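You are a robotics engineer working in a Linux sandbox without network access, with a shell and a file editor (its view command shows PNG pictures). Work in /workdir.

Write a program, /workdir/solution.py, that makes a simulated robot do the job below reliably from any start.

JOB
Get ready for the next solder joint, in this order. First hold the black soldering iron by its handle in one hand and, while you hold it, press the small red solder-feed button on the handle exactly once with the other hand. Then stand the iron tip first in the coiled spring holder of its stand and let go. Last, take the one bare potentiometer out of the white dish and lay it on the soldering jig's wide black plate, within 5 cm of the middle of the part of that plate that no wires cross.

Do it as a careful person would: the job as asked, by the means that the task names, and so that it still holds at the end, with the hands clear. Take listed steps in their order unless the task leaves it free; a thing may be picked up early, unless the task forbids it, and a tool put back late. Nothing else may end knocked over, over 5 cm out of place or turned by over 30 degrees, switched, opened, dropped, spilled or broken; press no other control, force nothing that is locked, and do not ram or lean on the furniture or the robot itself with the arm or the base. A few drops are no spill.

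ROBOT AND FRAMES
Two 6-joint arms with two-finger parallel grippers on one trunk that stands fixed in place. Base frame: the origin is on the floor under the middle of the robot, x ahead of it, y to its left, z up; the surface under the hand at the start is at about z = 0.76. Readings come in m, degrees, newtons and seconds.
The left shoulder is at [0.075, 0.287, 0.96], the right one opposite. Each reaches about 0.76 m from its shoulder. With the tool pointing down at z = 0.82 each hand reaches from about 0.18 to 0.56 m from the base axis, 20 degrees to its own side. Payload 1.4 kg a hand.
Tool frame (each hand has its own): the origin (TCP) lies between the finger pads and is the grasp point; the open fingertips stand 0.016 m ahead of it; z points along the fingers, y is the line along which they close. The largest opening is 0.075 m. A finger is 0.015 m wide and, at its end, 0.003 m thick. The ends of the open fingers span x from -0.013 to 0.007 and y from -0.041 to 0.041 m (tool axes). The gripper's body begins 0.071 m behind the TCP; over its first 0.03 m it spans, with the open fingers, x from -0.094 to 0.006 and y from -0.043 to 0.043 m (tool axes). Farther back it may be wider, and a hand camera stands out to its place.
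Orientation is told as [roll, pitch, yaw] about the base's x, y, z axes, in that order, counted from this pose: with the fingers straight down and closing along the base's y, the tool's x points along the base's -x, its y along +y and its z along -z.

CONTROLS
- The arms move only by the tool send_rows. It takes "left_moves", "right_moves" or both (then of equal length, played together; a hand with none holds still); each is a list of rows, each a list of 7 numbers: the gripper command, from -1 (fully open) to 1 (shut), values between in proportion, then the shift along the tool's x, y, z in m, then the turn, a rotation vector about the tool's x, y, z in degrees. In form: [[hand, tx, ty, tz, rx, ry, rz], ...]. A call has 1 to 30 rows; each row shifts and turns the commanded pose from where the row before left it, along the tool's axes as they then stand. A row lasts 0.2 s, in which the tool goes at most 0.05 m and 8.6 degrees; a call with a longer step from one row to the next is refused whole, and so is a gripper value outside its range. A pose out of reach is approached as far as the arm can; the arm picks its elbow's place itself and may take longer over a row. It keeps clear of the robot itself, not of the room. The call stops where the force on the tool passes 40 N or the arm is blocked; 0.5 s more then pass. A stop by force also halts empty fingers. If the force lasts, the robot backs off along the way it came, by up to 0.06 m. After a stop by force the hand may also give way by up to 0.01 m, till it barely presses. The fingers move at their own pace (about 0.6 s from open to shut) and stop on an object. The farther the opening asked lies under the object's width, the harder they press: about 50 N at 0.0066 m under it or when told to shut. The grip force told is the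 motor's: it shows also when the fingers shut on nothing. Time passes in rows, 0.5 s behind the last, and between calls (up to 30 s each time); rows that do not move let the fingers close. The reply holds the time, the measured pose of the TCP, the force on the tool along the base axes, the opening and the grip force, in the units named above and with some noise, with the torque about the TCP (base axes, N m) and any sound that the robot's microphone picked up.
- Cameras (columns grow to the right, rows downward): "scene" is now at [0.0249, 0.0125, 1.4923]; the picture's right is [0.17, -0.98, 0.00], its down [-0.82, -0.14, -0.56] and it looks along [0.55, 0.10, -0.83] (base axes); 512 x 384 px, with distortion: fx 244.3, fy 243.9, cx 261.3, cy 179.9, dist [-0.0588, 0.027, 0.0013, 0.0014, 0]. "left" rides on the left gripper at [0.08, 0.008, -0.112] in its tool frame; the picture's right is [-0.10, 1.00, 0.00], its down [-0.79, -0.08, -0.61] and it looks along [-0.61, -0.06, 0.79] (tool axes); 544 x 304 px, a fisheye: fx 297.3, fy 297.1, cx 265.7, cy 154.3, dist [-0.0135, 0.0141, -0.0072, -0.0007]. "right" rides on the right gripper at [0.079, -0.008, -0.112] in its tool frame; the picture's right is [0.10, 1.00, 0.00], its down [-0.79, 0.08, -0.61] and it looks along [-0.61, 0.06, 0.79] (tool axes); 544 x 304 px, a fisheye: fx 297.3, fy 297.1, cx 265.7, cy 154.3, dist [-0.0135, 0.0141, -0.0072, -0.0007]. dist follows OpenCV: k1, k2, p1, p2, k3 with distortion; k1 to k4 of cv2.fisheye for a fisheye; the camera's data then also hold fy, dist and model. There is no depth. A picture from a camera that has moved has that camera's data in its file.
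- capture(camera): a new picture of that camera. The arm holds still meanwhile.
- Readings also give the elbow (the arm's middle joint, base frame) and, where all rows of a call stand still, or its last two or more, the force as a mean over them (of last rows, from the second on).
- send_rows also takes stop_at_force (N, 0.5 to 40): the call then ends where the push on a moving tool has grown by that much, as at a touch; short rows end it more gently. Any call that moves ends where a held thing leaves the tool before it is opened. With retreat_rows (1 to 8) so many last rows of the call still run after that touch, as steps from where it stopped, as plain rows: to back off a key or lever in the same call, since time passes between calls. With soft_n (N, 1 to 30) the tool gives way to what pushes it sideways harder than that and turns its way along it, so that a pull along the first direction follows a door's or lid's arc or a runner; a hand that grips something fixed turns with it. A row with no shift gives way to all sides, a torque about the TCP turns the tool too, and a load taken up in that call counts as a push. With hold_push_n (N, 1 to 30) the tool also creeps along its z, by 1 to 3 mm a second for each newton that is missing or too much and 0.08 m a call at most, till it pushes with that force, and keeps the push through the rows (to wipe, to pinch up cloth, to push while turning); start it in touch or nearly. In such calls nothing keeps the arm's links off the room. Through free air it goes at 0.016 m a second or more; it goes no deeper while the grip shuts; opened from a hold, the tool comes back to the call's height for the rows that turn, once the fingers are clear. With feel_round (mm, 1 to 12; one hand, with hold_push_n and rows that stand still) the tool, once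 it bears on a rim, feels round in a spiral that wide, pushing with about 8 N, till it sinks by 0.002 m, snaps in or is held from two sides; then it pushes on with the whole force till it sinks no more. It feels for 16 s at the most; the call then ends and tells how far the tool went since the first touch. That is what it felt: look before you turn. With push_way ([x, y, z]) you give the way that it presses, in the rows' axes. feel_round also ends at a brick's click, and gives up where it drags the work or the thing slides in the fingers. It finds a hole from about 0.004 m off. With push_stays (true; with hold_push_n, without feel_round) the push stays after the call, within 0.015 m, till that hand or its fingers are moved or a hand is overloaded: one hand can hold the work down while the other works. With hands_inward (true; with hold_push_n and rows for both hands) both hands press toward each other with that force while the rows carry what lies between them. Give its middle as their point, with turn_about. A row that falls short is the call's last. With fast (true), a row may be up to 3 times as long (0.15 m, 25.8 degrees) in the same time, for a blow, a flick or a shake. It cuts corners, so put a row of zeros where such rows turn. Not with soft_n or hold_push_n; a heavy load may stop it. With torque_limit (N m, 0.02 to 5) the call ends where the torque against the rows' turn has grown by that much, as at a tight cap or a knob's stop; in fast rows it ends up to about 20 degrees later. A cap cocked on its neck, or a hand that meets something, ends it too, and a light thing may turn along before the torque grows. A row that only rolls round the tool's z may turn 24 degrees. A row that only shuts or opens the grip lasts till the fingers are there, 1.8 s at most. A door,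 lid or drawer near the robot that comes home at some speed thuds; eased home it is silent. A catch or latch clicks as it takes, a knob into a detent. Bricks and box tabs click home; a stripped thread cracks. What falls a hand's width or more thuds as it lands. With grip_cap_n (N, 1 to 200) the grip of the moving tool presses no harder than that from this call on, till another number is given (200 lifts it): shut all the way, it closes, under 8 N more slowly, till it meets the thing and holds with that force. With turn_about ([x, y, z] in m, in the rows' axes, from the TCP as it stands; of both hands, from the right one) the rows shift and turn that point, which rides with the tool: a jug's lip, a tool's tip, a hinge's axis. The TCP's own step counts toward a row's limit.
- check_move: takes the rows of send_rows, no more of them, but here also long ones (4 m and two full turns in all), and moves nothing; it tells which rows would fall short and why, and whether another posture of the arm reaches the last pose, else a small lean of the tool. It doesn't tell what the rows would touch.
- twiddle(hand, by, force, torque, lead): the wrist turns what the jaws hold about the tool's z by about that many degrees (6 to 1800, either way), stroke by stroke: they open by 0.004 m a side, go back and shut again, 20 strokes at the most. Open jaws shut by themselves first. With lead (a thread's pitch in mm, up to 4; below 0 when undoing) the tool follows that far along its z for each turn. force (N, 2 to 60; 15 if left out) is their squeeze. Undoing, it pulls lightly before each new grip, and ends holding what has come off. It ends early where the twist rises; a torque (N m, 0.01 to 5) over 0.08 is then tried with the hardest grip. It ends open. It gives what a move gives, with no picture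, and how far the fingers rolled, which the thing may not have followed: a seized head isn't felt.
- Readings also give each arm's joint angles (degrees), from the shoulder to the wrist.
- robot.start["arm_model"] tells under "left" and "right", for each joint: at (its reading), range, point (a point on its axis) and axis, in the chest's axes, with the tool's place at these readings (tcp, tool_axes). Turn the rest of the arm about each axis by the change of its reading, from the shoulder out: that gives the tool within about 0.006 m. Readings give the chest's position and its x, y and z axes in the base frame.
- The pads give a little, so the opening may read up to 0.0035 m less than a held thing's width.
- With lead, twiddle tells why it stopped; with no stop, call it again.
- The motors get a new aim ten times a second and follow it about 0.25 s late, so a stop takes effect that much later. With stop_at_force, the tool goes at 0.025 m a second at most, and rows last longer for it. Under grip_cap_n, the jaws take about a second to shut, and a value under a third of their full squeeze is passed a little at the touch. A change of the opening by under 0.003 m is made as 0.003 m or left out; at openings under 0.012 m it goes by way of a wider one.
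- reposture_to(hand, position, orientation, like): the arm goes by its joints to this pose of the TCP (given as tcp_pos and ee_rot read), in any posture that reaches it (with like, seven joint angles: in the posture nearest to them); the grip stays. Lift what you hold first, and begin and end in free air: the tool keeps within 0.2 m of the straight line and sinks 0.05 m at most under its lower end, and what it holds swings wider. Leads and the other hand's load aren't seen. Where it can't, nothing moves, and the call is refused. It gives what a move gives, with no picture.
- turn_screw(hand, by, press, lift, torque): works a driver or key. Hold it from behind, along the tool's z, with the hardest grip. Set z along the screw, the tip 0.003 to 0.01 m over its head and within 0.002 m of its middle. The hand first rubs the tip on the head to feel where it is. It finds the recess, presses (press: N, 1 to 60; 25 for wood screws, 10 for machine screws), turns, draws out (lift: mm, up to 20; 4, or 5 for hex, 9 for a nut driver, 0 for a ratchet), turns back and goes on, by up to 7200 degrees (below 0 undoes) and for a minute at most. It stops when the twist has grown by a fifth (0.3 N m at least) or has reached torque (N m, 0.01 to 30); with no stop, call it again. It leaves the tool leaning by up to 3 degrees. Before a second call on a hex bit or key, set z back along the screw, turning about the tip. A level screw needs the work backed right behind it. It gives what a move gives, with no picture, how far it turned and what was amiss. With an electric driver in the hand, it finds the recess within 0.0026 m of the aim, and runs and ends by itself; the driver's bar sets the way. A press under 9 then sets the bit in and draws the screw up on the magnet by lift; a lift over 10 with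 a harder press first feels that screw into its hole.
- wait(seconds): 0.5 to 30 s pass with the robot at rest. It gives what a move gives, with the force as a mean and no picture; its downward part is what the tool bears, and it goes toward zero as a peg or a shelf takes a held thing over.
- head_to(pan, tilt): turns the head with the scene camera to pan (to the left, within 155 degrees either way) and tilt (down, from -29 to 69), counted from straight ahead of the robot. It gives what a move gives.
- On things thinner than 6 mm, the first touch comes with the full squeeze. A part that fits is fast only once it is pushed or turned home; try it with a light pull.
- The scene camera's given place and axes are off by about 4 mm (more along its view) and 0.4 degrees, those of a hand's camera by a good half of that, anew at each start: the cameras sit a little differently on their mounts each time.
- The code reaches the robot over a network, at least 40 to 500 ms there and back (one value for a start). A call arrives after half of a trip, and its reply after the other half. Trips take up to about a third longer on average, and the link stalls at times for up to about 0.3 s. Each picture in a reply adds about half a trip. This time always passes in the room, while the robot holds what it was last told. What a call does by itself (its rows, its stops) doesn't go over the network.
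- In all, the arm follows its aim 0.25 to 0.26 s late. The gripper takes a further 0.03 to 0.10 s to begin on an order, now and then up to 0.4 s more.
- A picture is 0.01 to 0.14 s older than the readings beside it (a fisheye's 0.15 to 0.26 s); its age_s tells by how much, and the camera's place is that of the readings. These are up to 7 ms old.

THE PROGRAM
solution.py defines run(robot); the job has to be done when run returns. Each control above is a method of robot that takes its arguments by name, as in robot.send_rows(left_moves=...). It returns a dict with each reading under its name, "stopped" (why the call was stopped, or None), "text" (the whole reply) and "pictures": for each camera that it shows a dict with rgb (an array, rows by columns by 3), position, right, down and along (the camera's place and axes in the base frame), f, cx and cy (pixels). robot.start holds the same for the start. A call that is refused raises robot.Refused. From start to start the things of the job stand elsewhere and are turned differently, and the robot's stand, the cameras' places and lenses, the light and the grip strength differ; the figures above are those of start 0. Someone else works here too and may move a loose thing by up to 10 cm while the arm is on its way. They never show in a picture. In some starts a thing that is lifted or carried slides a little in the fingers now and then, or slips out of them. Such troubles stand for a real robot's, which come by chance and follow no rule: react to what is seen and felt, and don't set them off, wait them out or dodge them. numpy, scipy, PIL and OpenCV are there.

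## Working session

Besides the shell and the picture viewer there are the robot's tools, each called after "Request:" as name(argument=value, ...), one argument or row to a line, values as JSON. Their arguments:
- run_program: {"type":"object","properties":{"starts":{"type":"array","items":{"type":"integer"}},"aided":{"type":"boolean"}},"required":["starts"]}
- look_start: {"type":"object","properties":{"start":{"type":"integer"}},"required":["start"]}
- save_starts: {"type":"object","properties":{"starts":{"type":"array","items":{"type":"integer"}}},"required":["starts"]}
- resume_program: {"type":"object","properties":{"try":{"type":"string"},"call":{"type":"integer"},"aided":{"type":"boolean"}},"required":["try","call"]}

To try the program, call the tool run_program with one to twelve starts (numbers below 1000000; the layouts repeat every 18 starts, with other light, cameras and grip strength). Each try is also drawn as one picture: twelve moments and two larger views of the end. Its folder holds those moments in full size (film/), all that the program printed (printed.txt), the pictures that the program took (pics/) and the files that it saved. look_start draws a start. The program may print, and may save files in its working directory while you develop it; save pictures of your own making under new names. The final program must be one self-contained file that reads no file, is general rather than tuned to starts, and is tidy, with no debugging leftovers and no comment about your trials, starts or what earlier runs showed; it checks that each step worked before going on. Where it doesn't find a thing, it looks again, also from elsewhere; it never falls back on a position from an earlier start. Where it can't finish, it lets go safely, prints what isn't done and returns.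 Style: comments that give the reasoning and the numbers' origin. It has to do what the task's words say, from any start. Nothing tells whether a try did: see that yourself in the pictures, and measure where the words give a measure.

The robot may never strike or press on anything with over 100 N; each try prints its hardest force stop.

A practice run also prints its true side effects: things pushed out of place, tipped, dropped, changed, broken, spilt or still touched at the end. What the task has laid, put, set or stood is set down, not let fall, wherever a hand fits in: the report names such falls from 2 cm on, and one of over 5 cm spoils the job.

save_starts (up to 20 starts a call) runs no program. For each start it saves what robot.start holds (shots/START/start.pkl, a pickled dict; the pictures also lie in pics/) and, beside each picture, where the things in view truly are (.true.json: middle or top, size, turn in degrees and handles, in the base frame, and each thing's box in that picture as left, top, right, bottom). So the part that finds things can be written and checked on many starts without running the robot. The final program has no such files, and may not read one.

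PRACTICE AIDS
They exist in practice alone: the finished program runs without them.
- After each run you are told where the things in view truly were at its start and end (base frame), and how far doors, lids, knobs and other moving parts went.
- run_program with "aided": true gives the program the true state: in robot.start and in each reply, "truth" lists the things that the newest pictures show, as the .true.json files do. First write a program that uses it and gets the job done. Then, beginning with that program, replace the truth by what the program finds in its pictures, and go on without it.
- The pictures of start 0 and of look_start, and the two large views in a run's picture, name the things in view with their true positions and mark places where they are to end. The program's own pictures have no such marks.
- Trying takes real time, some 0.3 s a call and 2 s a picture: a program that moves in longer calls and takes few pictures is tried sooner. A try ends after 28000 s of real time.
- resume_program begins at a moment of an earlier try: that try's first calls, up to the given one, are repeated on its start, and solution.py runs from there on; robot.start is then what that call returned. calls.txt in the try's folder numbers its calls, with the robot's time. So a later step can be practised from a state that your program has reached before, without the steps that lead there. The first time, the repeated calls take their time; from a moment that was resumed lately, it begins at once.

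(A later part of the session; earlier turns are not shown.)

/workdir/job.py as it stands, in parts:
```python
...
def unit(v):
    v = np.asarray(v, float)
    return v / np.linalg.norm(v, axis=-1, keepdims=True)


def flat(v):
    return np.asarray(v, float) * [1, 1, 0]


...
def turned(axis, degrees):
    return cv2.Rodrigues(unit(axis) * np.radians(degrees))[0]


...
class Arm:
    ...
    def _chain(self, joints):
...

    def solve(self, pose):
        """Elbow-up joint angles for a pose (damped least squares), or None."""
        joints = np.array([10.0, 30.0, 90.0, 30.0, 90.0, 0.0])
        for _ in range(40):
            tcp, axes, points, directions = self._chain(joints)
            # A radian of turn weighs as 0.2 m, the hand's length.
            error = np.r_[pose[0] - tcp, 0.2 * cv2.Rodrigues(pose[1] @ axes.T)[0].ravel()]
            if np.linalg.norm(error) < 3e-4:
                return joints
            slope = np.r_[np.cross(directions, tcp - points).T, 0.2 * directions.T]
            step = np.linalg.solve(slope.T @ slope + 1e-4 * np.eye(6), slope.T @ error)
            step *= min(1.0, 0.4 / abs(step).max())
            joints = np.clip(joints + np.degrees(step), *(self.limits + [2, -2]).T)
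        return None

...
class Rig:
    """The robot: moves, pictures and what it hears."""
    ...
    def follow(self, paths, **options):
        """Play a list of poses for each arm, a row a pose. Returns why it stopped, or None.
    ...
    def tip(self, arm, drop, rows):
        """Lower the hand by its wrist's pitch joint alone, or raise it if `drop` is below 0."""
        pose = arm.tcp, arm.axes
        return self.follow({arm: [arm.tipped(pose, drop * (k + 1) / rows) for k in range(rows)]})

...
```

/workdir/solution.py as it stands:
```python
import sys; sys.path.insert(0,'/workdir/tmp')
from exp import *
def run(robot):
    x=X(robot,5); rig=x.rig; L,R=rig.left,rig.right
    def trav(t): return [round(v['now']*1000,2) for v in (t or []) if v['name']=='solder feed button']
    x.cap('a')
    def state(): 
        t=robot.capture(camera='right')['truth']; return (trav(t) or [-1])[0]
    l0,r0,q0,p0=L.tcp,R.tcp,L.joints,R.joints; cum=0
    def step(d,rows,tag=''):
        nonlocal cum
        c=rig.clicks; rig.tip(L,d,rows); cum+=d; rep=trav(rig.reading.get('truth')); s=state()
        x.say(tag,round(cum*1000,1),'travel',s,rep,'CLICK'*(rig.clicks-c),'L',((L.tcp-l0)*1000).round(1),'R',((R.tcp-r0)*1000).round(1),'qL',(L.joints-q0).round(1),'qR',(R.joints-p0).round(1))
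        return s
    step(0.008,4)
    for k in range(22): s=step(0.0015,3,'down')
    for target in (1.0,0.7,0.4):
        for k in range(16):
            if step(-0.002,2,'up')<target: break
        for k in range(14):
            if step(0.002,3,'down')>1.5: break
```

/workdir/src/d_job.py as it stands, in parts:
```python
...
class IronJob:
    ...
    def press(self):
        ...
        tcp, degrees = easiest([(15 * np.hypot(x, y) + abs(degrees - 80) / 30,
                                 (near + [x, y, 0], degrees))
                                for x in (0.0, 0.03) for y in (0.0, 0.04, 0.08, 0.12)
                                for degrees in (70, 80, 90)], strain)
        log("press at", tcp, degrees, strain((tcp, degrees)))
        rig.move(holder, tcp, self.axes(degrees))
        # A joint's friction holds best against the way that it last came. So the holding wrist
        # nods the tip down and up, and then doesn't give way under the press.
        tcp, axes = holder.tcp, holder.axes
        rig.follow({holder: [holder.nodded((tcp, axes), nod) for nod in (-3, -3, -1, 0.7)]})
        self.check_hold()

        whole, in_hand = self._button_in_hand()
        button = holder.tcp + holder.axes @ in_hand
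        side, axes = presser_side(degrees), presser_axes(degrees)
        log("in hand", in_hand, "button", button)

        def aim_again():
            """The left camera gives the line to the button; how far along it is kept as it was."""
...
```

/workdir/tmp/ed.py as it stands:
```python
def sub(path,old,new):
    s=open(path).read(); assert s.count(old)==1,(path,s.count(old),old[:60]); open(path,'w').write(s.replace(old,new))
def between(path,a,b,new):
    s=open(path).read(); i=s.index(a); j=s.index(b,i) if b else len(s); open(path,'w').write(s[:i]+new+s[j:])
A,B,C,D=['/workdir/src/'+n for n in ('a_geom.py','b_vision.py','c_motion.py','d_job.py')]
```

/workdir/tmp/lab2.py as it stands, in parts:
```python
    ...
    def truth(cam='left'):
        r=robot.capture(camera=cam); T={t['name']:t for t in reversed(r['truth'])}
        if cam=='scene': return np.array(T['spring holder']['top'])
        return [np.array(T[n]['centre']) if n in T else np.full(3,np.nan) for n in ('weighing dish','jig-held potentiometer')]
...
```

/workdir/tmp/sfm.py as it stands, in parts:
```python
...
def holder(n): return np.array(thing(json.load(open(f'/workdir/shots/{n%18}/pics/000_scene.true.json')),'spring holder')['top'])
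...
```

```bash
cd /workdir && python - <<'EOF'
import sys; sys.path.insert(0,'tmp')
from ed import *
sub(D,'''        tcp, axes = holder.tcp, holder.axes
        rig.follow({holder: [holder.nodded((tcp, axes), nod) for nod in (-3, -3, -1, 0.7)]})
''','''        rig.follow({holder: [holder.nodded(nod) for nod in (3, 3, 1, -0.7)]})
''')
sub(C,'''    def solve(self, pose):''','''    def nodded(self, degrees):
        """The pose after the wrist's middle joint alone has turned so far."""
        _, _, points, directions = self._chain(self.joints)
        turn = turned(directions[4], degrees)
        return points[4] + turn @ (self.tcp - points[4]), turn @ self.axes

    def solve(self, pose):''')
EOF
cat > tmp/devtail.py <<'EOF'


# ---- development logging
import pickle, traceback
np.set_printoptions(precision=4,suppress=True,linewidth=200)
class Spy:
    def __init__(s,robot): s._r=robot; s.start=robot.start; s.Refused=robot.Refused; s.last=robot.start; s.log=[]; s.truth=None; s.n=0; s.out=open('dev.txt','w'); s.npic=0
    def __getattr__(s,name):
        def call(**kw):
            r=getattr(s._r,name)(**kw); s.n+=1
            if name=='capture':
                c=kw['camera']; s.truth=r.get('truth')
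                s.log.append(dict(cam=c,pic=r['pictures'][c],read={k:v for k,v in s.last.items() if k not in('pictures','arm_model','truth','text')},truth=s.truth,call=s.n,tag=''))
            else:
                s.last=r
                x=[l for l in r['text'].split('\n') if 'heard' in l]
                if x or r['stopped']: s.say('  *',r['stopped'] or '',x)
            return r
        return call
    def say(s,*a):
        _print(f'[c{s.n} p{len(s.log)-1} t{s.last["clock"]}]',*[f'{v:.4g}' if isinstance(v,float) else v for v in a],file=s.out,flush=True)
        if s.log and not s.log[-1]['tag']: s.log[-1]['tag']=str(a[0])
_print=print; _run=run
def run(robot):
    global log, print
    spy=Spy(robot); log=spy.say
    def print(*a): _print(*a); spy.say(*a)
    def debug(rig,tag,*a):
        if tag=='short' and spy.truth: spy.capture(camera='scene'); tag='measure'
        T={t['name']:t for t in reversed(spy.truth or [])}
        if 'soldering iron' in T and 'solder feed button' in T and 'spring holder' in T and tag=='measure':
            i,u=T['soldering iron'],T['solder feed button']; n=-unit(u['axis']); B=np.array(u['centre'])-0.011*n; t=B-np.array(i['handles'][0]); t=unit(t-n*(t@n))
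            M=np.array(T['spring holder']['top'])+[0.002,0.001,0.065]; tip=B+0.114*t
            spy.say('   true ',((B+t*(M[2]-B[2])/t[2])-M)*1000,np.degrees(flat(t/t[2])),tip[2]-M[2])
    Rig.debug=debug
    try: _run(spy); spy.say('END')
    except Exception: spy.say(traceback.format_exc()); _print('CRASH')
    finally: pickle.dump(spy.log,open('log.pkl','wb'))
EOF
cat > build.sh <<'EOF'
#!/bin/sh
cd /workdir; cat src/[a-z]_*.py > job.py; cat job.py tmp/devtail.py > solution.py
EOF
./build.sh && python -c "import solution" && python -m pyflakes job.py 2>/dev/null | grep -v "'log'"
```

```text
(no output)
```

Request:
run_program(
  starts=[54,55,56,57,58,59,60,61,62,63,64,65],
)

```text
start 54: the program ran to its end; ended at 303 s after 200 calls; force stops 0; side effects: none; picture: runs/036_start54/film.png
truly, at the start (base frame, m): soldering iron middle [0.353, -0.209, 0.771], turned 106.0 degrees; solder feed button middle [0.356, -0.208, 0.782], slid to -0.0 (shut 0.0, open 0.002); spring holder top [0.564, -0.116, 0.777], turned -90.0 degrees; jig-held potentiometer middle [0.52, 0.286, 0.773], turned -90.0 degrees; black jig plate top [0.38, 0.095, 0.779], turned -95.0 degrees; jig-held potentiometer middle [0.345, 0.048, 0.772], turned -95.0 degrees; jig-held potentiometer middle [0.361, 0.046, 0.772], turned -95.0 degrees; potentiometer shaft middle [0.344, 0.036, 0.77], turned to 150.0 degrees (shut 0.0, open 300.0); jig-held potentiometer middle [0.376, 0.045, 0.772], turned -95.0 degrees; potentiometer shaft middle [0.36, 0.034, 0.77], turned to 150.0 degrees (shut 0.0, open 300.0); potentiometer shaft middle [0.375, 0.033, 0.77], turned to 150.0 degrees (shut 0.0, open 300.0); jig-held potentiometer middle [0.392, 0.044, 0.772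], turned -95.0 degrees; jig-held potentiometer middle [0.407, 0.042, 0.772], turned -95.0 degrees; soldering jig middle [0.419, 0.046, 0.77], turned -95.0 degrees; lead plug middle [0.377, 0.156, 0.763], turned to -0.1 degrees (shut 0.0, open 100.0); jig-held potentiometer middle [0.423, 0.041, 0.772], turned -95.0 degrees
truly, at the end (base frame, m): soldering iron middle [0.578, -0.108, 0.886], turned -150.0 degrees; solder feed button middle [0.566, -0.109, 0.889], slid to -0.0 (shut 0.0, open 0.002); spring holder top [0.564, -0.116, 0.777], turned -90.0 degrees; jig-held potentiometer middle [0.398, 0.093, 0.787], turned -95.0 degrees; black jig plate top [0.38, 0.095, 0.779], turned -95.0 degrees; lead dish middle [0.405, 0.64, 0.773], turned -90.0 degrees; cream card sheet middle [0.454, 0.362, 0.76], its own corners [[0.314, 0.552, 0.76], [0.31, 0.182, 0.76], [0.593, 0.172, 0.761], [0.597, 0.542, 0.76]], 100% lying open; red wire end middle [0.364, 0.26, 0.762], turned to 0.0 degrees (shut 0.0, open 40.0); yellow wire end middle [0.367, 0.26, 0.762], turned to 0.0 degrees (shut 0.0, open 40.0); wire lead middle [0.366, 0.255, 0.762], turned 95.0 degrees; wire lead middle [0.438, 0.278, 0.765], turned -71.0 degrees; wire lead middle [0.44, 0.275, 0.762], turned -73.0 degrees; red wire end middle [0.441, 0.274, 0.766], turned to -0.0 degrees (shut 0.0, open 40.0); yellow wire end middle [0.44, 0.273, 0.764], turned to -0.1 degrees (shut 0.0, open 40.0); solder feed tube middle [0.532, -0.353, 0.811]; lead wire middle [0.37, 0.22, 0.762], turned to 0.0 degrees (shut 0.0, open 100.0)
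truly, parts that move: solder feed button slides from 0 (shut) to 2 (open) mm: -0 at the start, -0 to 2 on the way, -0 at the end; potentiometer shaft turns from 0 (shut) to 300 (open) degrees: 150 at the start, 150 to 150 on the way, 150 at the end; potentiometer shaft turns from 0 (shut) to 300 (open) degrees: 150 at the start, 150 to 150 on the way, 150 at the end; potentiometer shaft turns from 0 (shut) to 300 (open) degrees: 150 at the start, 150 to 150 on the way, 150 at the end; lead plug turns from 0 (shut) to 100 (open) degrees: -0.1 at the start, -0.5 to -0 on the way, -0.5 at the end; lead plug turns from 0 (shut) to 100 (open) degrees: -0 at the start, -0 to -0 on the way, -0 at the end; lead plug turns from 0 (shut) to 100 (open) degrees: 0 at the start, 0 to 0 on the way, 0 at the end; lead plug turns from 0 (shut) to 100 (open) degrees: -0 at the start, -0 to -0 on the way, -0 at the end
While pressing the iron's button and standing it in its coil: the right hand was stopped: stopped in row 4 (right hand): the held thing left the tool; the commanded pose is now the measured one.

start 55: the program ran to its end; ended at 202 s after 166 calls; force stops 0; side effects: none; picture: runs/036_start55/film.png
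truly, at the start (base frame, m): soldering iron middle [0.269, -0.314, 0.771], turned 102.0 degrees; solder feed button middle [0.273, -0.312, 0.782], slid to -0.0 (shut 0.0, open 0.002); spring holder top [0.464, -0.216, 0.777], turned -90.0 degrees; jig-held potentiometer middle [0.42, 0.186, 0.773], turned -90.0 degrees; black jig plate top [0.28, -0.005, 0.779], turned -95.0 degrees; lead wire middle [0.352, 0.029, 0.78], turned to -0.0 degrees (shut 0.0, open 100.0); packing tape roll middle [0.413, -0.324, 0.797], turned -90.0 degrees; lead plug middle [0.277, 0.056, 0.763], turned to -0.1 degrees (shut 0.0, open 100.0); jig-held potentiometer middle [0.261, -0.054, 0.772], turned -95.0 degrees; jig-held potentiometer middle [0.276, -0.055, 0.772], turned -95.0 degrees; soldering jig middle [0.319, -0.054, 0.77], turned -95.0 degrees; jig-held potentiometer middle [0.245, -0.052, 0.772], turned -95.0 degrees; lead wire middle [0.355, -0.028, 0.78], turned to -0.7 degrees (shut 0.0, open 100.0); jig-held potentiometer middle [0.292, -0.056, 0.772], turned -95.0 degrees; lead plug middle [0.357, 0.064, 0.778], turned to 0.0 degrees (shut 0.0, open 100.0); jig-held potentiometer middle [0.307, -0.058, 0.772], turned -95.0 degrees
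truly, at the end (base frame, m): soldering iron middle [0.483, -0.22, 0.886], turned -180.0 degrees; solder feed button middle [0.472, -0.215, 0.889], slid to -0.0 (shut 0.0, open 0.002); spring holder top [0.467, -0.22, 0.777], turned -87.0 degrees; jig-held potentiometer middle [0.3, -0.016, 0.787], turned -90.0 degrees; black jig plate top [0.28, -0.005, 0.779], turned -95.0 degrees; lead dish middle [0.305, 0.54, 0.773], turned -90.0 degrees; solder feed tube middle [0.429, -0.454, 0.808]; iron cable middle [0.435, -0.381, 0.834]; kitchen scale tare button middle [0.249, 0.67, 0.779], slid to -0.0 (shut 0.0, open 0.002); packing tape roll middle [0.413, -0.324, 0.797], turned -90.0 degrees; heat dial middle [0.47, -0.566, 0.795], turned to 162.0 degrees (shut 0.0, open 270.0); spare solder spool middle [0.47, -0.495, 0.775], turned -90.0 degrees; short paper sheet middle [0.287, -0.258, 0.76], its own corners [[0.211, -0.176, 0.76], [0.197, -0.316, 0.76], [0.361, -0.335, 0.76], [0.379, -0.206, 0.76]], 100% lying open; feed dial middle [0.47, -0.615, 0.795], turned to 90.0 degrees (shut 0.0, open 270.0); cream card sheet middle [0.354, 0.262, 0.76], its own corners [[0.214, 0.452, 0.76], [0.21, 0.082, 0.76], [0.493, 0.072, 0.761], [0.497, 0.442, 0.76]], 100% lying open; station power switch middle [0.477, -0.666, 0.835], turned to -13.0 degrees (shut -13.0, open 13.0)
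truly, parts that move: solder feed button slides from 0 (shut) to 2 (open) mm: -0 at the start, -0 to 2 on the way, -0 at the end; lead wire turns from 0 (shut) to 100 (open) degrees: -0 at the start, -0 to -0 on the way, -0 at the end; lead plug turns from 0 (shut) to 100 (open) degrees: -0.1 at the start, -0.1 to -0.1 on the way, -0.1 at the end; lead wire turns from 0 (shut) to 100 (open) degrees: -0.7 at the start, -0.7 to -0.7 on the way, -0.7 at the end; lead plug turns from 0 (shut) to 100 (open) degrees: 0 at the start, 0 to 0 on the way, 0 at the end; lead plug turns from 0 (shut) to 100 (open) degrees: -0 at the start, -0 to -0 on the way, -0 at the end; lead wire turns from 0 (shut) to 100 (open) degrees: 0 at the start, 0 to 0 on the way, 0 at the end; lead plug turns from 0 (shut) to 100 (open) degrees: -0 at the start, -0 to -0 on the way, -0 at the end

start 56: the program ran to its end; ended at 262 s after 221 calls; force stops 0; side effects: none; picture: runs/036_start56/film.png
truly, at the start (base frame, m): soldering iron middle [0.312, -0.301, 0.771], turned 66.0 degrees; solder feed button middle [0.316, -0.302, 0.782], slid to -0.0 (shut 0.0, open 0.002); spring holder top [0.514, -0.216, 0.777], turned -90.0 degrees; jig-held potentiometer middle [0.47, 0.186, 0.773], turned -90.0 degrees; black jig plate top [0.33, -0.005, 0.779], turned -95.0 degrees; jig-held potentiometer middle [0.295, -0.052, 0.772], turned -95.0 degrees; jig-held potentiometer middle [0.311, -0.054, 0.772], turned -95.0 degrees; potentiometer shaft middle [0.294, -0.064, 0.77], turned to 150.0 degrees (shut 0.0, open 300.0); jig-held potentiometer middle [0.326, -0.055, 0.772], turned -95.0 degrees; potentiometer shaft middle [0.31, -0.066, 0.77], turned to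 150.0 degrees (shut 0.0, open 300.0); potentiometer shaft middle [0.325, -0.067, 0.77], turned to 150.0 degrees (shut 0.0, open 300.0); jig-held potentiometer middle [0.342, -0.056, 0.772], turned -95.0 degrees; lead plug middle [0.327, 0.056, 0.763], turned to -0.1 degrees (shut 0.0, open 100.0); potentiometer shaft middle [0.341, -0.069, 0.77], turned to 150.0 degrees (shut 0.0, open 300.0); jig-held potentiometer middle [0.357, -0.058, 0.772], turned -95.0 degrees; soldering jig middle [0.369, -0.054, 0.77], turned -95.0 degrees
truly, at the end (base frame, m): soldering iron middle [0.528, -0.217, 0.887], turned 178.0 degrees; solder feed button middle [0.528, -0.205, 0.887], slid to -0.0 (shut 0.0, open 0.002); spring holder top [0.514, -0.216, 0.777], turned -90.0 degrees; jig-held potentiometer middle [0.344, -0.009, 0.787], turned -91.0 degrees; black jig plate top [0.33, -0.005, 0.779], turned -95.0 degrees; lead dish middle [0.355, 0.54, 0.773], turned -90.0 degrees; iron cable middle [0.464, -0.401, 0.849]; kitchen scale tare button middle [0.299, 0.67, 0.779], slid to -0.0 (shut 0.0, open 0.002); solder feed tube middle [0.478, -0.431, 0.806]; short paper sheet middle [0.337, -0.258, 0.76], its own corners [[0.261, -0.176, 0.76], [0.248, -0.317, 0.76], [0.412, -0.334, 0.76], [0.43, -0.206, 0.76]], 100% lying open; packing tape roll middle [0.463, -0.324, 0.797], turned -90.0 degrees; heat dial middle [0.52, -0.566, 0.795], turned to 162.0 degrees (shut 0.0, open 270.0); spare solder spool middle [0.52, -0.495, 0.775], turned -90.0 degrees; cream card sheet middle [0.404, 0.262, 0.76], its own corners [[0.264, 0.452, 0.76], [0.26, 0.082, 0.76], [0.543, 0.072, 0.761], [0.547, 0.442, 0.76]], 100% lying open; pen cap middle [0.407, -0.252, 0.763], turned 94.0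 degrees; circuit board middle [0.467, -0.314, 0.761], turned -97.0 degrees
truly, parts that move: solder feed button slides from 0 (shut) to 2 (open) mm: -0 at the start, -0 to 1.4 on the way, -0 at the end; potentiometer shaft turns from 0 (shut) to 300 (open) degrees: 150 at the start, 150 to 150 on the way, 150 at the end; potentiometer shaft turns from 0 (shut) to 300 (open) degrees: 150 at the start, 150 to 150 on the way, 150 at the end; potentiometer shaft turns from 0 (shut) to 300 (open) degrees: 150 at the start, 150 to 150 on the way, 150 at the end; lead plug turns from 0 (shut) to 100 (open) degrees: -0.1 at the start, -0.4 to -0.1 on the way, -0.4 at the end; potentiometer shaft turns from 0 (shut) to 300 (open) degrees: 150 at the start, 150 to 150 on the way, 150 at the end; lead plug turns from 0 (shut) to 100 (open) degrees: -0 at the start, -0 to -0 on the way, -0 at the end; lead plug turns from 0 (shut) to 100 (open) degrees: -0 at the start, -0 to -0 on the way, -0 at the end
While pressing the iron's button and standing it in its coil: the iron's tip didn't come over the coil's mouth.

start 57: the program ran to its end; ended at 256 s after 226 calls; force stops 0; side effects: none; picture: runs/036_start57/film.png
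truly, at the start (base frame, m): soldering iron middle [0.343, -0.269, 0.771], turned 112.0 degrees; solder feed button middle [0.347, -0.268, 0.782], slid to -0.0 (shut 0.0, open 0.002); spring holder top [0.564, -0.166, 0.777], turned -90.0 degrees; jig-held potentiometer middle [0.52, 0.236, 0.773], turned -90.0 degrees; black jig plate top [0.38, 0.045, 0.779], turned -95.0 degrees; lead plug middle [0.377, 0.106, 0.763], turned to -0.1 degrees (shut 0.0, open 100.0); jig-held potentiometer middle [0.345, -0.002, 0.772], turned -95.0 degrees; jig-held potentiometer middle [0.361, -0.004, 0.772], turned -95.0 degrees; lead wire middle [0.452, 0.079, 0.78], turned to -0.0 degrees (shut 0.0, open 100.0); jig-held potentiometer middle [0.376, -0.005, 0.772], turned -95.0 degrees; potentiometer shaft middle [0.344, -0.014, 0.77], turned to 150.0 degrees (shut 0.0, open 300.0); wire lead middle [0.366, 0.205, 0.762], turned 95.0 degrees; potentiometer shaft middle [0.36, -0.016, 0.77], turned to 150.0 degrees (shut 0.0, open 300.0); lead plug middle [0.457, 0.114, 0.777], turned to 0.0 degrees (shut 0.0, open 100.0); jig-held potentiometer middle [0.392, -0.006, 0.772], turned -95.0 degrees; soldering jig middle [0.419, -0.004, 0.77], turned -95.0 degrees
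truly, at the end (base frame, m): soldering iron middle [0.578, -0.161, 0.887], turned -163.0 degrees; solder feed button middle [0.566, -0.16, 0.889], slid to -0.0 (shut 0.0, open 0.002); spring holder top [0.564, -0.166, 0.777], turned -90.0 degrees; jig-held potentiometer middle [0.397, 0.051, 0.787], turned -97.0 degrees; black jig plate top [0.381, 0.045, 0.779], turned -95.0 degrees; lead dish middle [0.405, 0.59, 0.773], turned -90.0 degrees; cream card sheet middle [0.454, 0.312, 0.76], its own corners [[0.314, 0.502, 0.76], [0.31, 0.132, 0.76], [0.593, 0.122, 0.761], [0.597, 0.492, 0.76]], 100% lying open; solder feed tube middle [0.535, -0.407, 0.81]; iron cable middle [0.543, -0.328, 0.839]; red wire end middle [0.364, 0.21, 0.762], turned to -0.0 degrees (shut 0.0, open 40.0); yellow wire end middle [0.367, 0.21, 0.762], turned to 0.0 degrees (shut 0.0, open 40.0); short paper sheet middle [0.387, -0.208, 0.76], its own corners [[0.311, -0.126, 0.76], [0.297, -0.266, 0.76], [0.461, -0.284, 0.76], [0.479, -0.156, 0.76]], 100% lying open; wire lead middle [0.366, 0.205, 0.762], turned 95.0 degrees; wire lead middle [0.438, 0.228, 0.765], turned -70.0 degrees; packing tape roll middle [0.513, -0.274, 0.797], turned -90.0 degrees; wire lead middle [0.44, 0.225, 0.762], turned -73.0 degrees
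truly, parts that move: solder feed button slides from 0 (shut) to 2 (open) mm: -0 at the start, -0 to 1.1 on the way, -0 at the end; lead plug turns from 0 (shut) to 100 (open) degrees: -0.1 at the start, -0.1 to -0.1 on the way, -0.1 at the end; lead wire turns from 0 (shut) to 100 (open) degrees: -0 at the start, -0 to -0 on the way, 0 at the end; potentiometer shaft turns from 0 (shut) to 300 (open) degrees: 150 at the start, 150 to 150 on the way, 150 at the end; potentiometer shaft turns from 0 (shut) to 300 (open) degrees: 150 at the start, 150 to 150 on the way, 150 at the end; lead plug turns from 0 (shut) to 100 (open) degrees: 0 at the start, 0 to 0 on the way, 0 at the end; lead plug turns from 0 (shut) to 100 (open) degrees: -0 at the start, -0 to -0 on the way, -0 at the end; lead plug turns from 0 (shut) to 100 (open) degrees: -0 at the start, -0 to -0 on the way, -0 at the end
While pressing the iron's button and standing it in its coil: the button didn't click.

start 58: the program ran to its end; ended at 240 s after 188 calls; force stops 0; side effects: none; picture: runs/036_start58/film.png
truly, at the start (base frame, m): soldering iron middle [0.421, -0.235, 0.771], turned 110.0 degrees; solder feed button middle [0.424, -0.233, 0.782], slid to -0.0 (shut 0.0, open 0.002); spring holder top [0.614, -0.166, 0.777], turned -90.0 degrees; jig-held potentiometer middle [0.57, 0.236, 0.773], turned -90.0 degrees; black jig plate top [0.43, 0.045, 0.779], turned -95.0 degrees; jig-held potentiometer middle [0.395, -0.002, 0.772], turned -95.0 degrees; jig-held potentiometer middle [0.411, -0.004, 0.772], turned -95.0 degrees; jig-held potentiometer middle [0.426, -0.005, 0.772], turned -95.0 degrees; lead plug middle [0.427, 0.106, 0.763], turned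 to -0.1 degrees (shut 0.0, open 100.0); jig-held potentiometer middle [0.442, -0.006, 0.772], turned -95.0 degrees; jig-held potentiometer middle [0.457, -0.008, 0.772], turned -95.0 degrees; soldering jig middle [0.469, -0.004, 0.77], turned -95.0 degrees; jig-held potentiometer middle [0.473, -0.009, 0.772], turned -95.0 degrees; short paper sheet middle [0.437, -0.208, 0.76], its own corners [[0.361, -0.126, 0.76], [0.347, -0.266, 0.76], [0.511, -0.284, 0.76], [0.529, -0.156, 0.76]], 100% lying open; lead wire middle [0.505, 0.022, 0.78], turned to -0.7 degrees (shut 0.0, open 100.0); lead plug middle [0.507, 0.114, 0.777], turned to 0.0 degrees (shut 0.0, open 100.0)
truly, at the end (base frame, m): soldering iron middle [0.628, -0.158, 0.886], turned -151.0 degrees; solder feed button middle [0.616, -0.159, 0.889], slid to -0.0 (shut 0.0, open 0.002); spring holder top [0.614, -0.166, 0.777], turned -90.0 degrees; jig-held potentiometer middle [0.435, 0.018, 0.787], turned -89.0 degrees; black jig plate top [0.432, 0.044, 0.779], turned -95.0 degrees; lead dish middle [0.455, 0.59, 0.773], turned -90.0 degrees; iron cable middle [0.567, -0.336, 0.847]; cream card sheet middle [0.504, 0.312, 0.76], its own corners [[0.364, 0.502, 0.76], [0.36, 0.132, 0.76], [0.643, 0.122, 0.761], [0.647, 0.492, 0.76]], 100% lying open; solder feed tube middle [0.58, -0.389, 0.81]; short paper sheet middle [0.437, -0.208, 0.76], its own corners [[0.361, -0.126, 0.76], [0.347, -0.266, 0.76], [0.511, -0.285, 0.76], [0.53, -0.156, 0.76]], 100% lying open; wire lead middle [0.416, 0.205, 0.762], turned 95.0 degrees; packing tape roll middle [0.563, -0.274, 0.797], turned -90.0 degrees; heat dial middle [0.62, -0.516, 0.795], turned to 162.0 degrees (shut 0.0, open 270.0); kitchen scale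 middle [0.485, 0.775, 0.769], turned -90.0 degrees; lead wire middle [0.419, 0.17, 0.762], turned to 0.0 degrees (shut 0.0, open 100.0); feed dial middle [0.62, -0.565, 0.795], turned to 90.0 degrees (shut 0.0, open 270.0)
truly, parts that move: solder feed button slides from 0 (shut) to 2 (open) mm: -0 at the start, -0 to 2 on the way, -0 at the end; lead plug turns from 0 (shut) to 100 (open) degrees: -0.1 at the start, -0.1 to -0.1 on the way, -0.1 at the end; lead wire turns from 0 (shut) to 100 (open) degrees: -0.7 at the start, -0.7 to 0 on the way, 0 at the end; lead plug turns from 0 (shut) to 100 (open) degrees: 0 at the start, 0 to 0 on the way, 0 at the end; lead plug turns from 0 (shut) to 100 (open) degrees: -0 at the start, -0 to -0 on the way, -0 at the end; lead plug turns from 0 (shut) to 100 (open) degrees: -0 at the start, -0 to -0 on the way, -0 at the end; lead plug turns from 0 (shut) to 100 (open) degrees: -0 at the start, -0 to -0 on the way, -0 at the end; lead plug turns from 0 (shut) to 100 (open) degrees: -0 at the start, -0 to -0 on the way, -0 at the end

start 59: the program ran to its end; ended at 222 s after 170 calls; force stops 0; side effects: none; picture: runs/036_start59/film.png
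truly, at the start (base frame, m): soldering iron middle [0.443, -0.255, 0.771], turned 105.0 degrees; solder feed button middle [0.447, -0.254, 0.782], slid to -0.0 (shut 0.0, open 0.002); spring holder top [0.664, -0.166, 0.777], turned -90.0 degrees; jig-held potentiometer middle [0.62, 0.236, 0.773], turned -90.0 degrees; black jig plate top [0.48, 0.045, 0.779], turned -95.0 degrees; short paper sheet middle [0.487, -0.208, 0.76], its own corners [[0.411, -0.126, 0.76], [0.397, -0.266, 0.761], [0.561, -0.284, 0.76], [0.579, -0.156, 0.76]], 100% lying open; jig-held potentiometer middle [0.445, -0.002, 0.772], turned -95.0 degrees; lead plug middle [0.477, 0.106, 0.763], turned to -0.2 degrees (shut 0.0, open 100.0); jig-held potentiometer middle [0.461, -0.004, 0.772], turned -95.0 degrees; jig-held potentiometer middle [0.476, -0.005, 0.772], turned -95.0 degrees; jig-held potentiometer middle [0.492, -0.006, 0.772], turned -95.0 degrees; soldering jig middle [0.519, -0.004, 0.77], turned -95.0 degrees; jig-held potentiometer middle [0.508, -0.008, 0.772], turned -95.0 degrees; pen cap middle [0.557, -0.202, 0.763], turned 95.0 degrees; lower paper sheet middle [0.528, -0.095, 0.76], its own corners [[0.426, 0.012, 0.76], [0.405, -0.178, 0.761], [0.63, -0.204, 0.76], [0.65, -0.011, 0.76]], 100% lying open; lead plug middle [0.557, 0.113, 0.777], turned to 0.0 degrees (shut 0.0, open 100.0)
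truly, at the end (base frame, m): soldering iron middle [0.677, -0.157, 0.886], turned -141.0 degrees; solder feed button middle [0.665, -0.158, 0.889], slid to -0.0 (shut 0.0, open 0.002); spring holder top [0.664, -0.166, 0.777], turned -90.0 degrees; jig-held potentiometer middle [0.505, 0.047, 0.787], turned -90.0 degrees; black jig plate top [0.483, 0.044, 0.779], turned -95.0 degrees; lead dish middle [0.505, 0.59, 0.773], turned -90.0 degrees; kitchen scale tare button middle [0.449, 0.72, 0.779], slid to -0.0 (shut 0.0, open 0.002); red wire end middle [0.464, 0.21, 0.762], turned to -0.0 degrees (shut 0.0, open 40.0); yellow wire end middle [0.467, 0.21, 0.762], turned to 0.0 degrees (shut 0.0, open 40.0); cream card sheet middle [0.554, 0.312, 0.76], its own corners [[0.414, 0.502, 0.76], [0.41, 0.132, 0.76], [0.693, 0.122, 0.761], [0.697, 0.492, 0.76]], 100% lying open; wire lead middle [0.466, 0.205, 0.762], turned 95.0 degrees; wire lead middle [0.538, 0.228, 0.765], turned -71.0 degrees; lead wire middle [0.47, 0.17, 0.762], turned to -0.0 degrees (shut 0.0, open 100.0); short paper sheet middle [0.487, -0.208, 0.76], its own corners [[0.411, -0.126, 0.76], [0.397, -0.266, 0.76], [0.561, -0.284, 0.76], [0.579, -0.156, 0.76]], 100% lying open; wire lead middle [0.54, 0.225, 0.762], turned -73.0 degrees
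truly, parts that move: solder feed button slides from 0 (shut) to 2 (open) mm: -0 at the start, -0 to 1.8 on the way, -0 at the end; lead plug turns from 0 (shut) to 100 (open) degrees: -0.2 at the start, -0.2 to -0.2 on the way, -0.2 at the end; lead plug turns from 0 (shut) to 100 (open) degrees: 0 at the start, 0 to 0 on the way, 0 at the end; lead plug turns from 0 (shut) to 100 (open) degrees: -0 at the start, -0 to -0 on the way, -0 at the end; lead plug turns from 0 (shut) to 100 (open) degrees: -0 at the start, -0 to -0 on the way, -0 at the end; lead plug turns from 0 (shut) to 100 (open) degrees: -0 at the start, -0 to -0 on the way, -0 at the end; lead wire turns from 0 (shut) to 100 (open) degrees: 0 at the start, 0 to 0 on the way, 0 at the end; lead plug turns from 0 (shut) to 100 (open) degrees: -0 at the start, -0 to -0 on the way, -0 at the end

start 60: the program ran to its end; ended at 261 s after 166 calls; force stops 0; side effects: none; picture: runs/036_start60/film.png
truly, at the start (base frame, m): soldering iron middle [0.297, -0.317, 0.771], turned 70.0 degrees; solder feed button middle [0.3, -0.318, 0.782], slid to -0.0 (shut 0.0, open 0.002); spring holder top [0.514, -0.216, 0.777], turned -90.0 degrees; jig-held potentiometer middle [0.47, 0.186, 0.773], turned -90.0 degrees; black jig plate top [0.33, -0.005, 0.779], turned -95.0 degrees; lead plug middle [0.327, 0.056, 0.763], turned to -0.1 degrees (shut 0.0, open 100.0); jig-held potentiometer middle [0.295, -0.052, 0.772], turned -95.0 degrees; jig-held potentiometer middle [0.311, -0.053, 0.772], turned -95.0 degrees; lead wire middle [0.32, 0.12, 0.762], turned to 0.0 degrees (shut 0.0, open 100.0); jig-held potentiometer middle [0.326, -0.055, 0.772], turned -95.0 degrees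; lead wire middle [0.402, 0.029, 0.78], turned to -0.0 degrees (shut 0.0, open 100.0); potentiometer shaft middle [0.294, -0.064, 0.77], turned to 150.0 degrees (shut 0.0, open 300.0); potentiometer shaft middle [0.31, -0.066, 0.77], turned to 150.0 degrees (shut 0.0, open 300.0); jig-held potentiometer middle [0.342, -0.056, 0.772], turned -95.0 degrees; soldering jig middle [0.369, -0.054, 0.77], turned -95.0 degrees; lead plug middle [0.407, 0.064, 0.777], turned to 0.0 degrees (shut 0.0, open 100.0)
truly, at the end (base frame, m): soldering iron middle [0.531, -0.214, 0.886], turned -169.0 degrees; solder feed button middle [0.52, -0.209, 0.889], slid to -0.0 (shut 0.0, open 0.002); spring holder top [0.515, -0.216, 0.777], turned -89.0 degrees; jig-held potentiometer middle [0.352, 0.005, 0.787], turned -93.0 degrees; black jig plate top [0.335, -0.003, 0.779], turned -96.0 degrees; lead dish middle [0.355, 0.54, 0.773], turned -90.0 degrees; iron cable middle [0.482, -0.392, 0.851]; solder feed tube middle [0.491, -0.435, 0.807]; short paper sheet middle [0.337, -0.258, 0.76], its own corners [[0.261, -0.176, 0.76], [0.247, -0.316, 0.76], [0.411, -0.334, 0.76], [0.429, -0.206, 0.76]], 100% lying open; packing tape roll middle [0.463, -0.323, 0.797], turned -90.0 degrees; cream card sheet middle [0.404, 0.262, 0.76], its own corners [[0.264, 0.452, 0.76], [0.26, 0.082, 0.76], [0.543, 0.072, 0.761], [0.547, 0.442, 0.76]], 100% lying open; heat dial middle [0.52, -0.566, 0.795], turned to 162.0 degrees (shut 0.0, open 270.0); spare solder spool middle [0.52, -0.495, 0.775], turned -90.0 degrees; pen cap middle [0.407, -0.252, 0.763], turned 94.0 degrees; circuit board middle [0.467, -0.314, 0.761], turned -97.0 degrees; kitchen scale middle [0.385, 0.725, 0.769],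 turned -90.0 degrees
truly, parts that move: solder feed button slides from 0 (shut) to 2 (open) mm: -0 at the start, -0 to 2 on the way, -0 at the end; lead plug turns from 0 (shut) to 100 (open) degrees: -0.1 at the start, -0.3 to -0.1 on the way, -0.3 at the end; lead wire turns from 0 (shut) to 100 (open) degrees: 0 at the start, 0 to 0 on the way, 0 at the end; lead wire turns from 0 (shut) to 100 (open) degrees: -0 at the start, -0 to -0 on the way, -0 at the end; potentiometer shaft turns from 0 (shut) to 300 (open) degrees: 150 at the start, 150 to 150 on the way, 150 at the end; potentiometer shaft turns from 0 (shut) to 300 (open) degrees: 150 at the start, 150 to 150 on the way, 150 at the end; lead plug turns from 0 (shut) to 100 (open) degrees: 0 at the start, 0 to 0 on the way, 0 at the end; lead plug turns from 0 (shut) to 100 (open) degrees: -0 at the start, -0 to -0 on the way, -0 at the end
Not done: one press of the feed button; it clicked 2 times.

start 61: the program ran to its end; ended at 226 s after 182 calls; force stops 0; side effects: none; picture: runs/036_start61/film.png
truly, at the start (base frame, m): soldering iron middle [0.418, -0.19, 0.771], turned 102.0 degrees; solder feed button middle [0.422, -0.188, 0.782], slid to -0.0 (shut 0.0, open 0.002); spring holder top [0.614, -0.116, 0.777], turned -90.0 degrees; jig-held potentiometer middle [0.57, 0.286, 0.773], turned -90.0 degrees; black jig plate top [0.43, 0.095, 0.779], turned -95.0 degrees; jig-held potentiometer middle [0.395, 0.048, 0.772], turned -95.0 degrees; potentiometer shaft middle [0.394, 0.036, 0.77], turned to 150.0 degrees (shut 0.0, open 300.0); jig-held potentiometer middle [0.411, 0.046, 0.772], turned -95.0 degrees; short paper sheet middle [0.437, -0.158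, 0.76], its own corners [[0.361, -0.076, 0.76], [0.347, -0.216, 0.76], [0.511, -0.234, 0.76], [0.529, -0.106, 0.76]], 100% lying open; potentiometer shaft middle [0.41, 0.034, 0.77], turned to 150.0 degrees (shut 0.0, open 300.0); jig-held potentiometer middle [0.426, 0.045, 0.772], turned -95.0 degrees; lead plug middle [0.427, 0.156, 0.763], turned to -0.1 degrees (shut 0.0, open 100.0); potentiometer shaft middle [0.425, 0.033, 0.77], turned to 150.0 degrees (shut 0.0, open 300.0); jig-held potentiometer middle [0.442, 0.044, 0.772], turned -95.0 degrees; jig-held potentiometer middle [0.457, 0.042, 0.772], turned -95.0 degrees; soldering jig middle [0.469, 0.046, 0.77], turned -95.0 degrees
truly, at the end (base frame, m): soldering iron middle [0.629, -0.109, 0.886], turned -153.0 degrees; solder feed button middle [0.617, -0.108, 0.888], slid to -0.0 (shut 0.0, open 0.002); spring holder top [0.614, -0.116, 0.777], turned -90.0 degrees; jig-held potentiometer middle [0.444, 0.109, 0.787], turned -90.0 degrees; black jig plate top [0.433, 0.096, 0.779], turned -96.0 degrees; red wire end middle [0.414, 0.26, 0.762], turned to -0.0 degrees (shut 0.0, open 40.0); yellow wire end middle [0.417, 0.26, 0.762], turned to 0.0 degrees (shut 0.0, open 40.0); lead dish middle [0.455, 0.64, 0.773], turned -90.0 degrees; wire lead middle [0.416, 0.255, 0.762], turned 95.0 degrees; cream card sheet middle [0.504, 0.362, 0.76], its own corners [[0.364, 0.552, 0.76], [0.36, 0.182, 0.76], [0.643, 0.172, 0.761], [0.647, 0.542, 0.76]], 100% lying open; wire lead middle [0.484, 0.276, 0.762], turned -72.0 degrees; lead wire middle [0.42, 0.22, 0.762], turned to 0.0 degrees (shut 0.0, open 100.0); wire lead middle [0.49, 0.275, 0.762], turned -73.0 degrees; yellow wire end middle [0.486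, 0.272, 0.762], turned to -0.5 degrees (shut 0.0, open 40.0); red wire end middle [0.488, 0.272, 0.763], turned to -0.1 degrees (shut 0.0, open 40.0); wire lead middle [0.499, 0.271, 0.762], turned -65.0 degrees
truly, parts that move: solder feed button slides from 0 (shut) to 2 (open) mm: -0 at the start, -0 to 1.9 on the way, -0 at the end; potentiometer shaft turns from 0 (shut) to 300 (open) degrees: 150 at the start, 150 to 150 on the way, 150 at the end; potentiometer shaft turns from 0 (shut) to 300 (open) degrees: 150 at the start, 150 to 150 on the way, 150 at the end; lead plug turns from 0 (shut) to 100 (open) degrees: -0.1 at the start, -0.5 to -0.1 on the way, -0.5 at the end; potentiometer shaft turns from 0 (shut) to 300 (open) degrees: 150 at the start, 150 to 150 on the way, 150 at the end; lead plug turns from 0 (shut) to 100 (open) degrees: -0 at the start, -0 to -0 on the way, -0 at the end; lead plug turns from 0 (shut) to 100 (open) degrees: 0 at the start, 0 to 0 on the way, 0 at the end; lead plug turns from 0 (shut) to 100 (open) degrees: -0 at the start, -0 to -0 on the way, -0 at the end

start 62: the program ran to its end; ended at 222 s after 171 calls; force stops 0; side effects: none; picture: runs/036_start62/film.png
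truly, at the start (base frame, m): soldering iron middle [0.365, -0.299, 0.771], turned 96.0 degrees; solder feed button middle [0.369, -0.298, 0.782], slid to -0.0 (shut 0.0, open 0.002); spring holder top [0.564, -0.216, 0.777], turned -90.0 degrees; jig-held potentiometer middle [0.52, 0.186, 0.773], turned -90.0 degrees; black jig plate top [0.38, -0.005, 0.779], turned -95.0 degrees; short paper sheet middle [0.387, -0.258, 0.76], its own corners [[0.311, -0.176, 0.76], [0.297, -0.316, 0.76], [0.461, -0.334, 0.76], [0.479, -0.206, 0.76]], 100% lying open; jig-held potentiometer middle [0.345, -0.052, 0.772], turned -95.0 degrees; lead plug middle [0.377, 0.056, 0.763], turned to -0.2 degrees (shut 0.0, open 100.0); potentiometer shaft middle [0.344, -0.065, 0.77], turned to 150.0 degrees (shut 0.0, open 300.0); jig-held potentiometer middle [0.361, -0.054, 0.772], turned -95.0 degrees; potentiometer shaft middle [0.36, -0.066, 0.77], turned to 150.0 degrees (shut 0.0, open 300.0); jig-held potentiometer middle [0.376, -0.055, 0.772], turned -95.0 degrees; potentiometer shaft middle [0.375, -0.067, 0.77], turned to 150.0 degrees (shut 0.0, open 300.0); pen cap middle [0.457, -0.252, 0.763], turned 94.0 degrees; jig-held potentiometer middle [0.392, -0.056, 0.772], turned -95.0 degrees; wire lead middle [0.366, 0.155, 0.762], turned 95.0 degrees
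truly, at the end (base frame, m): soldering iron middle [0.579, -0.213, 0.887], turned -173.0 degrees; solder feed button middle [0.567, -0.211, 0.889], slid to -0.0 (shut 0.0, open 0.002); spring holder top [0.564, -0.216, 0.777], turned -90.0 degrees; jig-held potentiometer middle [0.392, -0.015, 0.787], turned -89.0 degrees; black jig plate top [0.381, -0.005, 0.779], turned -95.0 degrees; lead dish middle [0.405, 0.54, 0.773], turned -90.0 degrees; iron cable middle [0.532, -0.386, 0.851]; solder feed tube middle [0.534, -0.443, 0.81]; short paper sheet middle [0.387, -0.258, 0.76], its own corners [[0.31, -0.176, 0.76], [0.297, -0.317, 0.76], [0.461, -0.334, 0.76], [0.479, -0.206, 0.76]], 100% lying open; packing tape roll middle [0.513, -0.324, 0.797], turned -90.0 degrees; kitchen scale middle [0.435, 0.725, 0.769], turned -90.0 degrees; pen cap middle [0.457, -0.252, 0.763], turned 94.0 degrees; cream card sheet middle [0.454, 0.262, 0.76], its own corners [[0.314, 0.452, 0.76], [0.31, 0.082, 0.76], [0.593, 0.072, 0.761], [0.597, 0.442, 0.76]], 100% lying open; heat dial middle [0.57, -0.566, 0.795], turned to 162.0 degrees (shut 0.0, open 270.0); spare solder spool middle [0.57, -0.495, 0.775], turned -90.0 degrees; circuit board middle [0.517, -0.314, 0.761], turned -97.0 degrees
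truly, parts that move: solder feed button slides from 0 (shut) to 2 (open) mm: -0 at the start, -0 to 2 on the way, -0 at the end; lead plug turns from 0 (shut) to 100 (open) degrees: -0.2 at the start, -0.2 to -0.2 on the way, -0.2 at the end; potentiometer shaft turns from 0 (shut) to 300 (open) degrees: 150 at the start, 150 to 150 on the way, 150 at the end; potentiometer shaft turns from 0 (shut) to 300 (open) degrees: 150 at the start, 150 to 150 on the way, 150 at the end; potentiometer shaft turns from 0 (shut) to 300 (open) degrees: 150 at the start, 150 to 150 on the way, 150 at the end; lead plug turns from 0 (shut) to 100 (open) degrees: -0 at the start, -0 to -0 on the way, -0 at the end; lead plug turns from 0 (shut) to 100 (open) degrees: -0 at the start, -0 to -0 on the way, -0 at the end; lead plug turns from 0 (shut) to 100 (open) degrees: -0 at the start, -0 to -0 on the way, -0 at the end

start 63: the program ran to its end; ended at 273 s after 254 calls; force stops 0; side effects: none; picture: runs/036_start63/film.png
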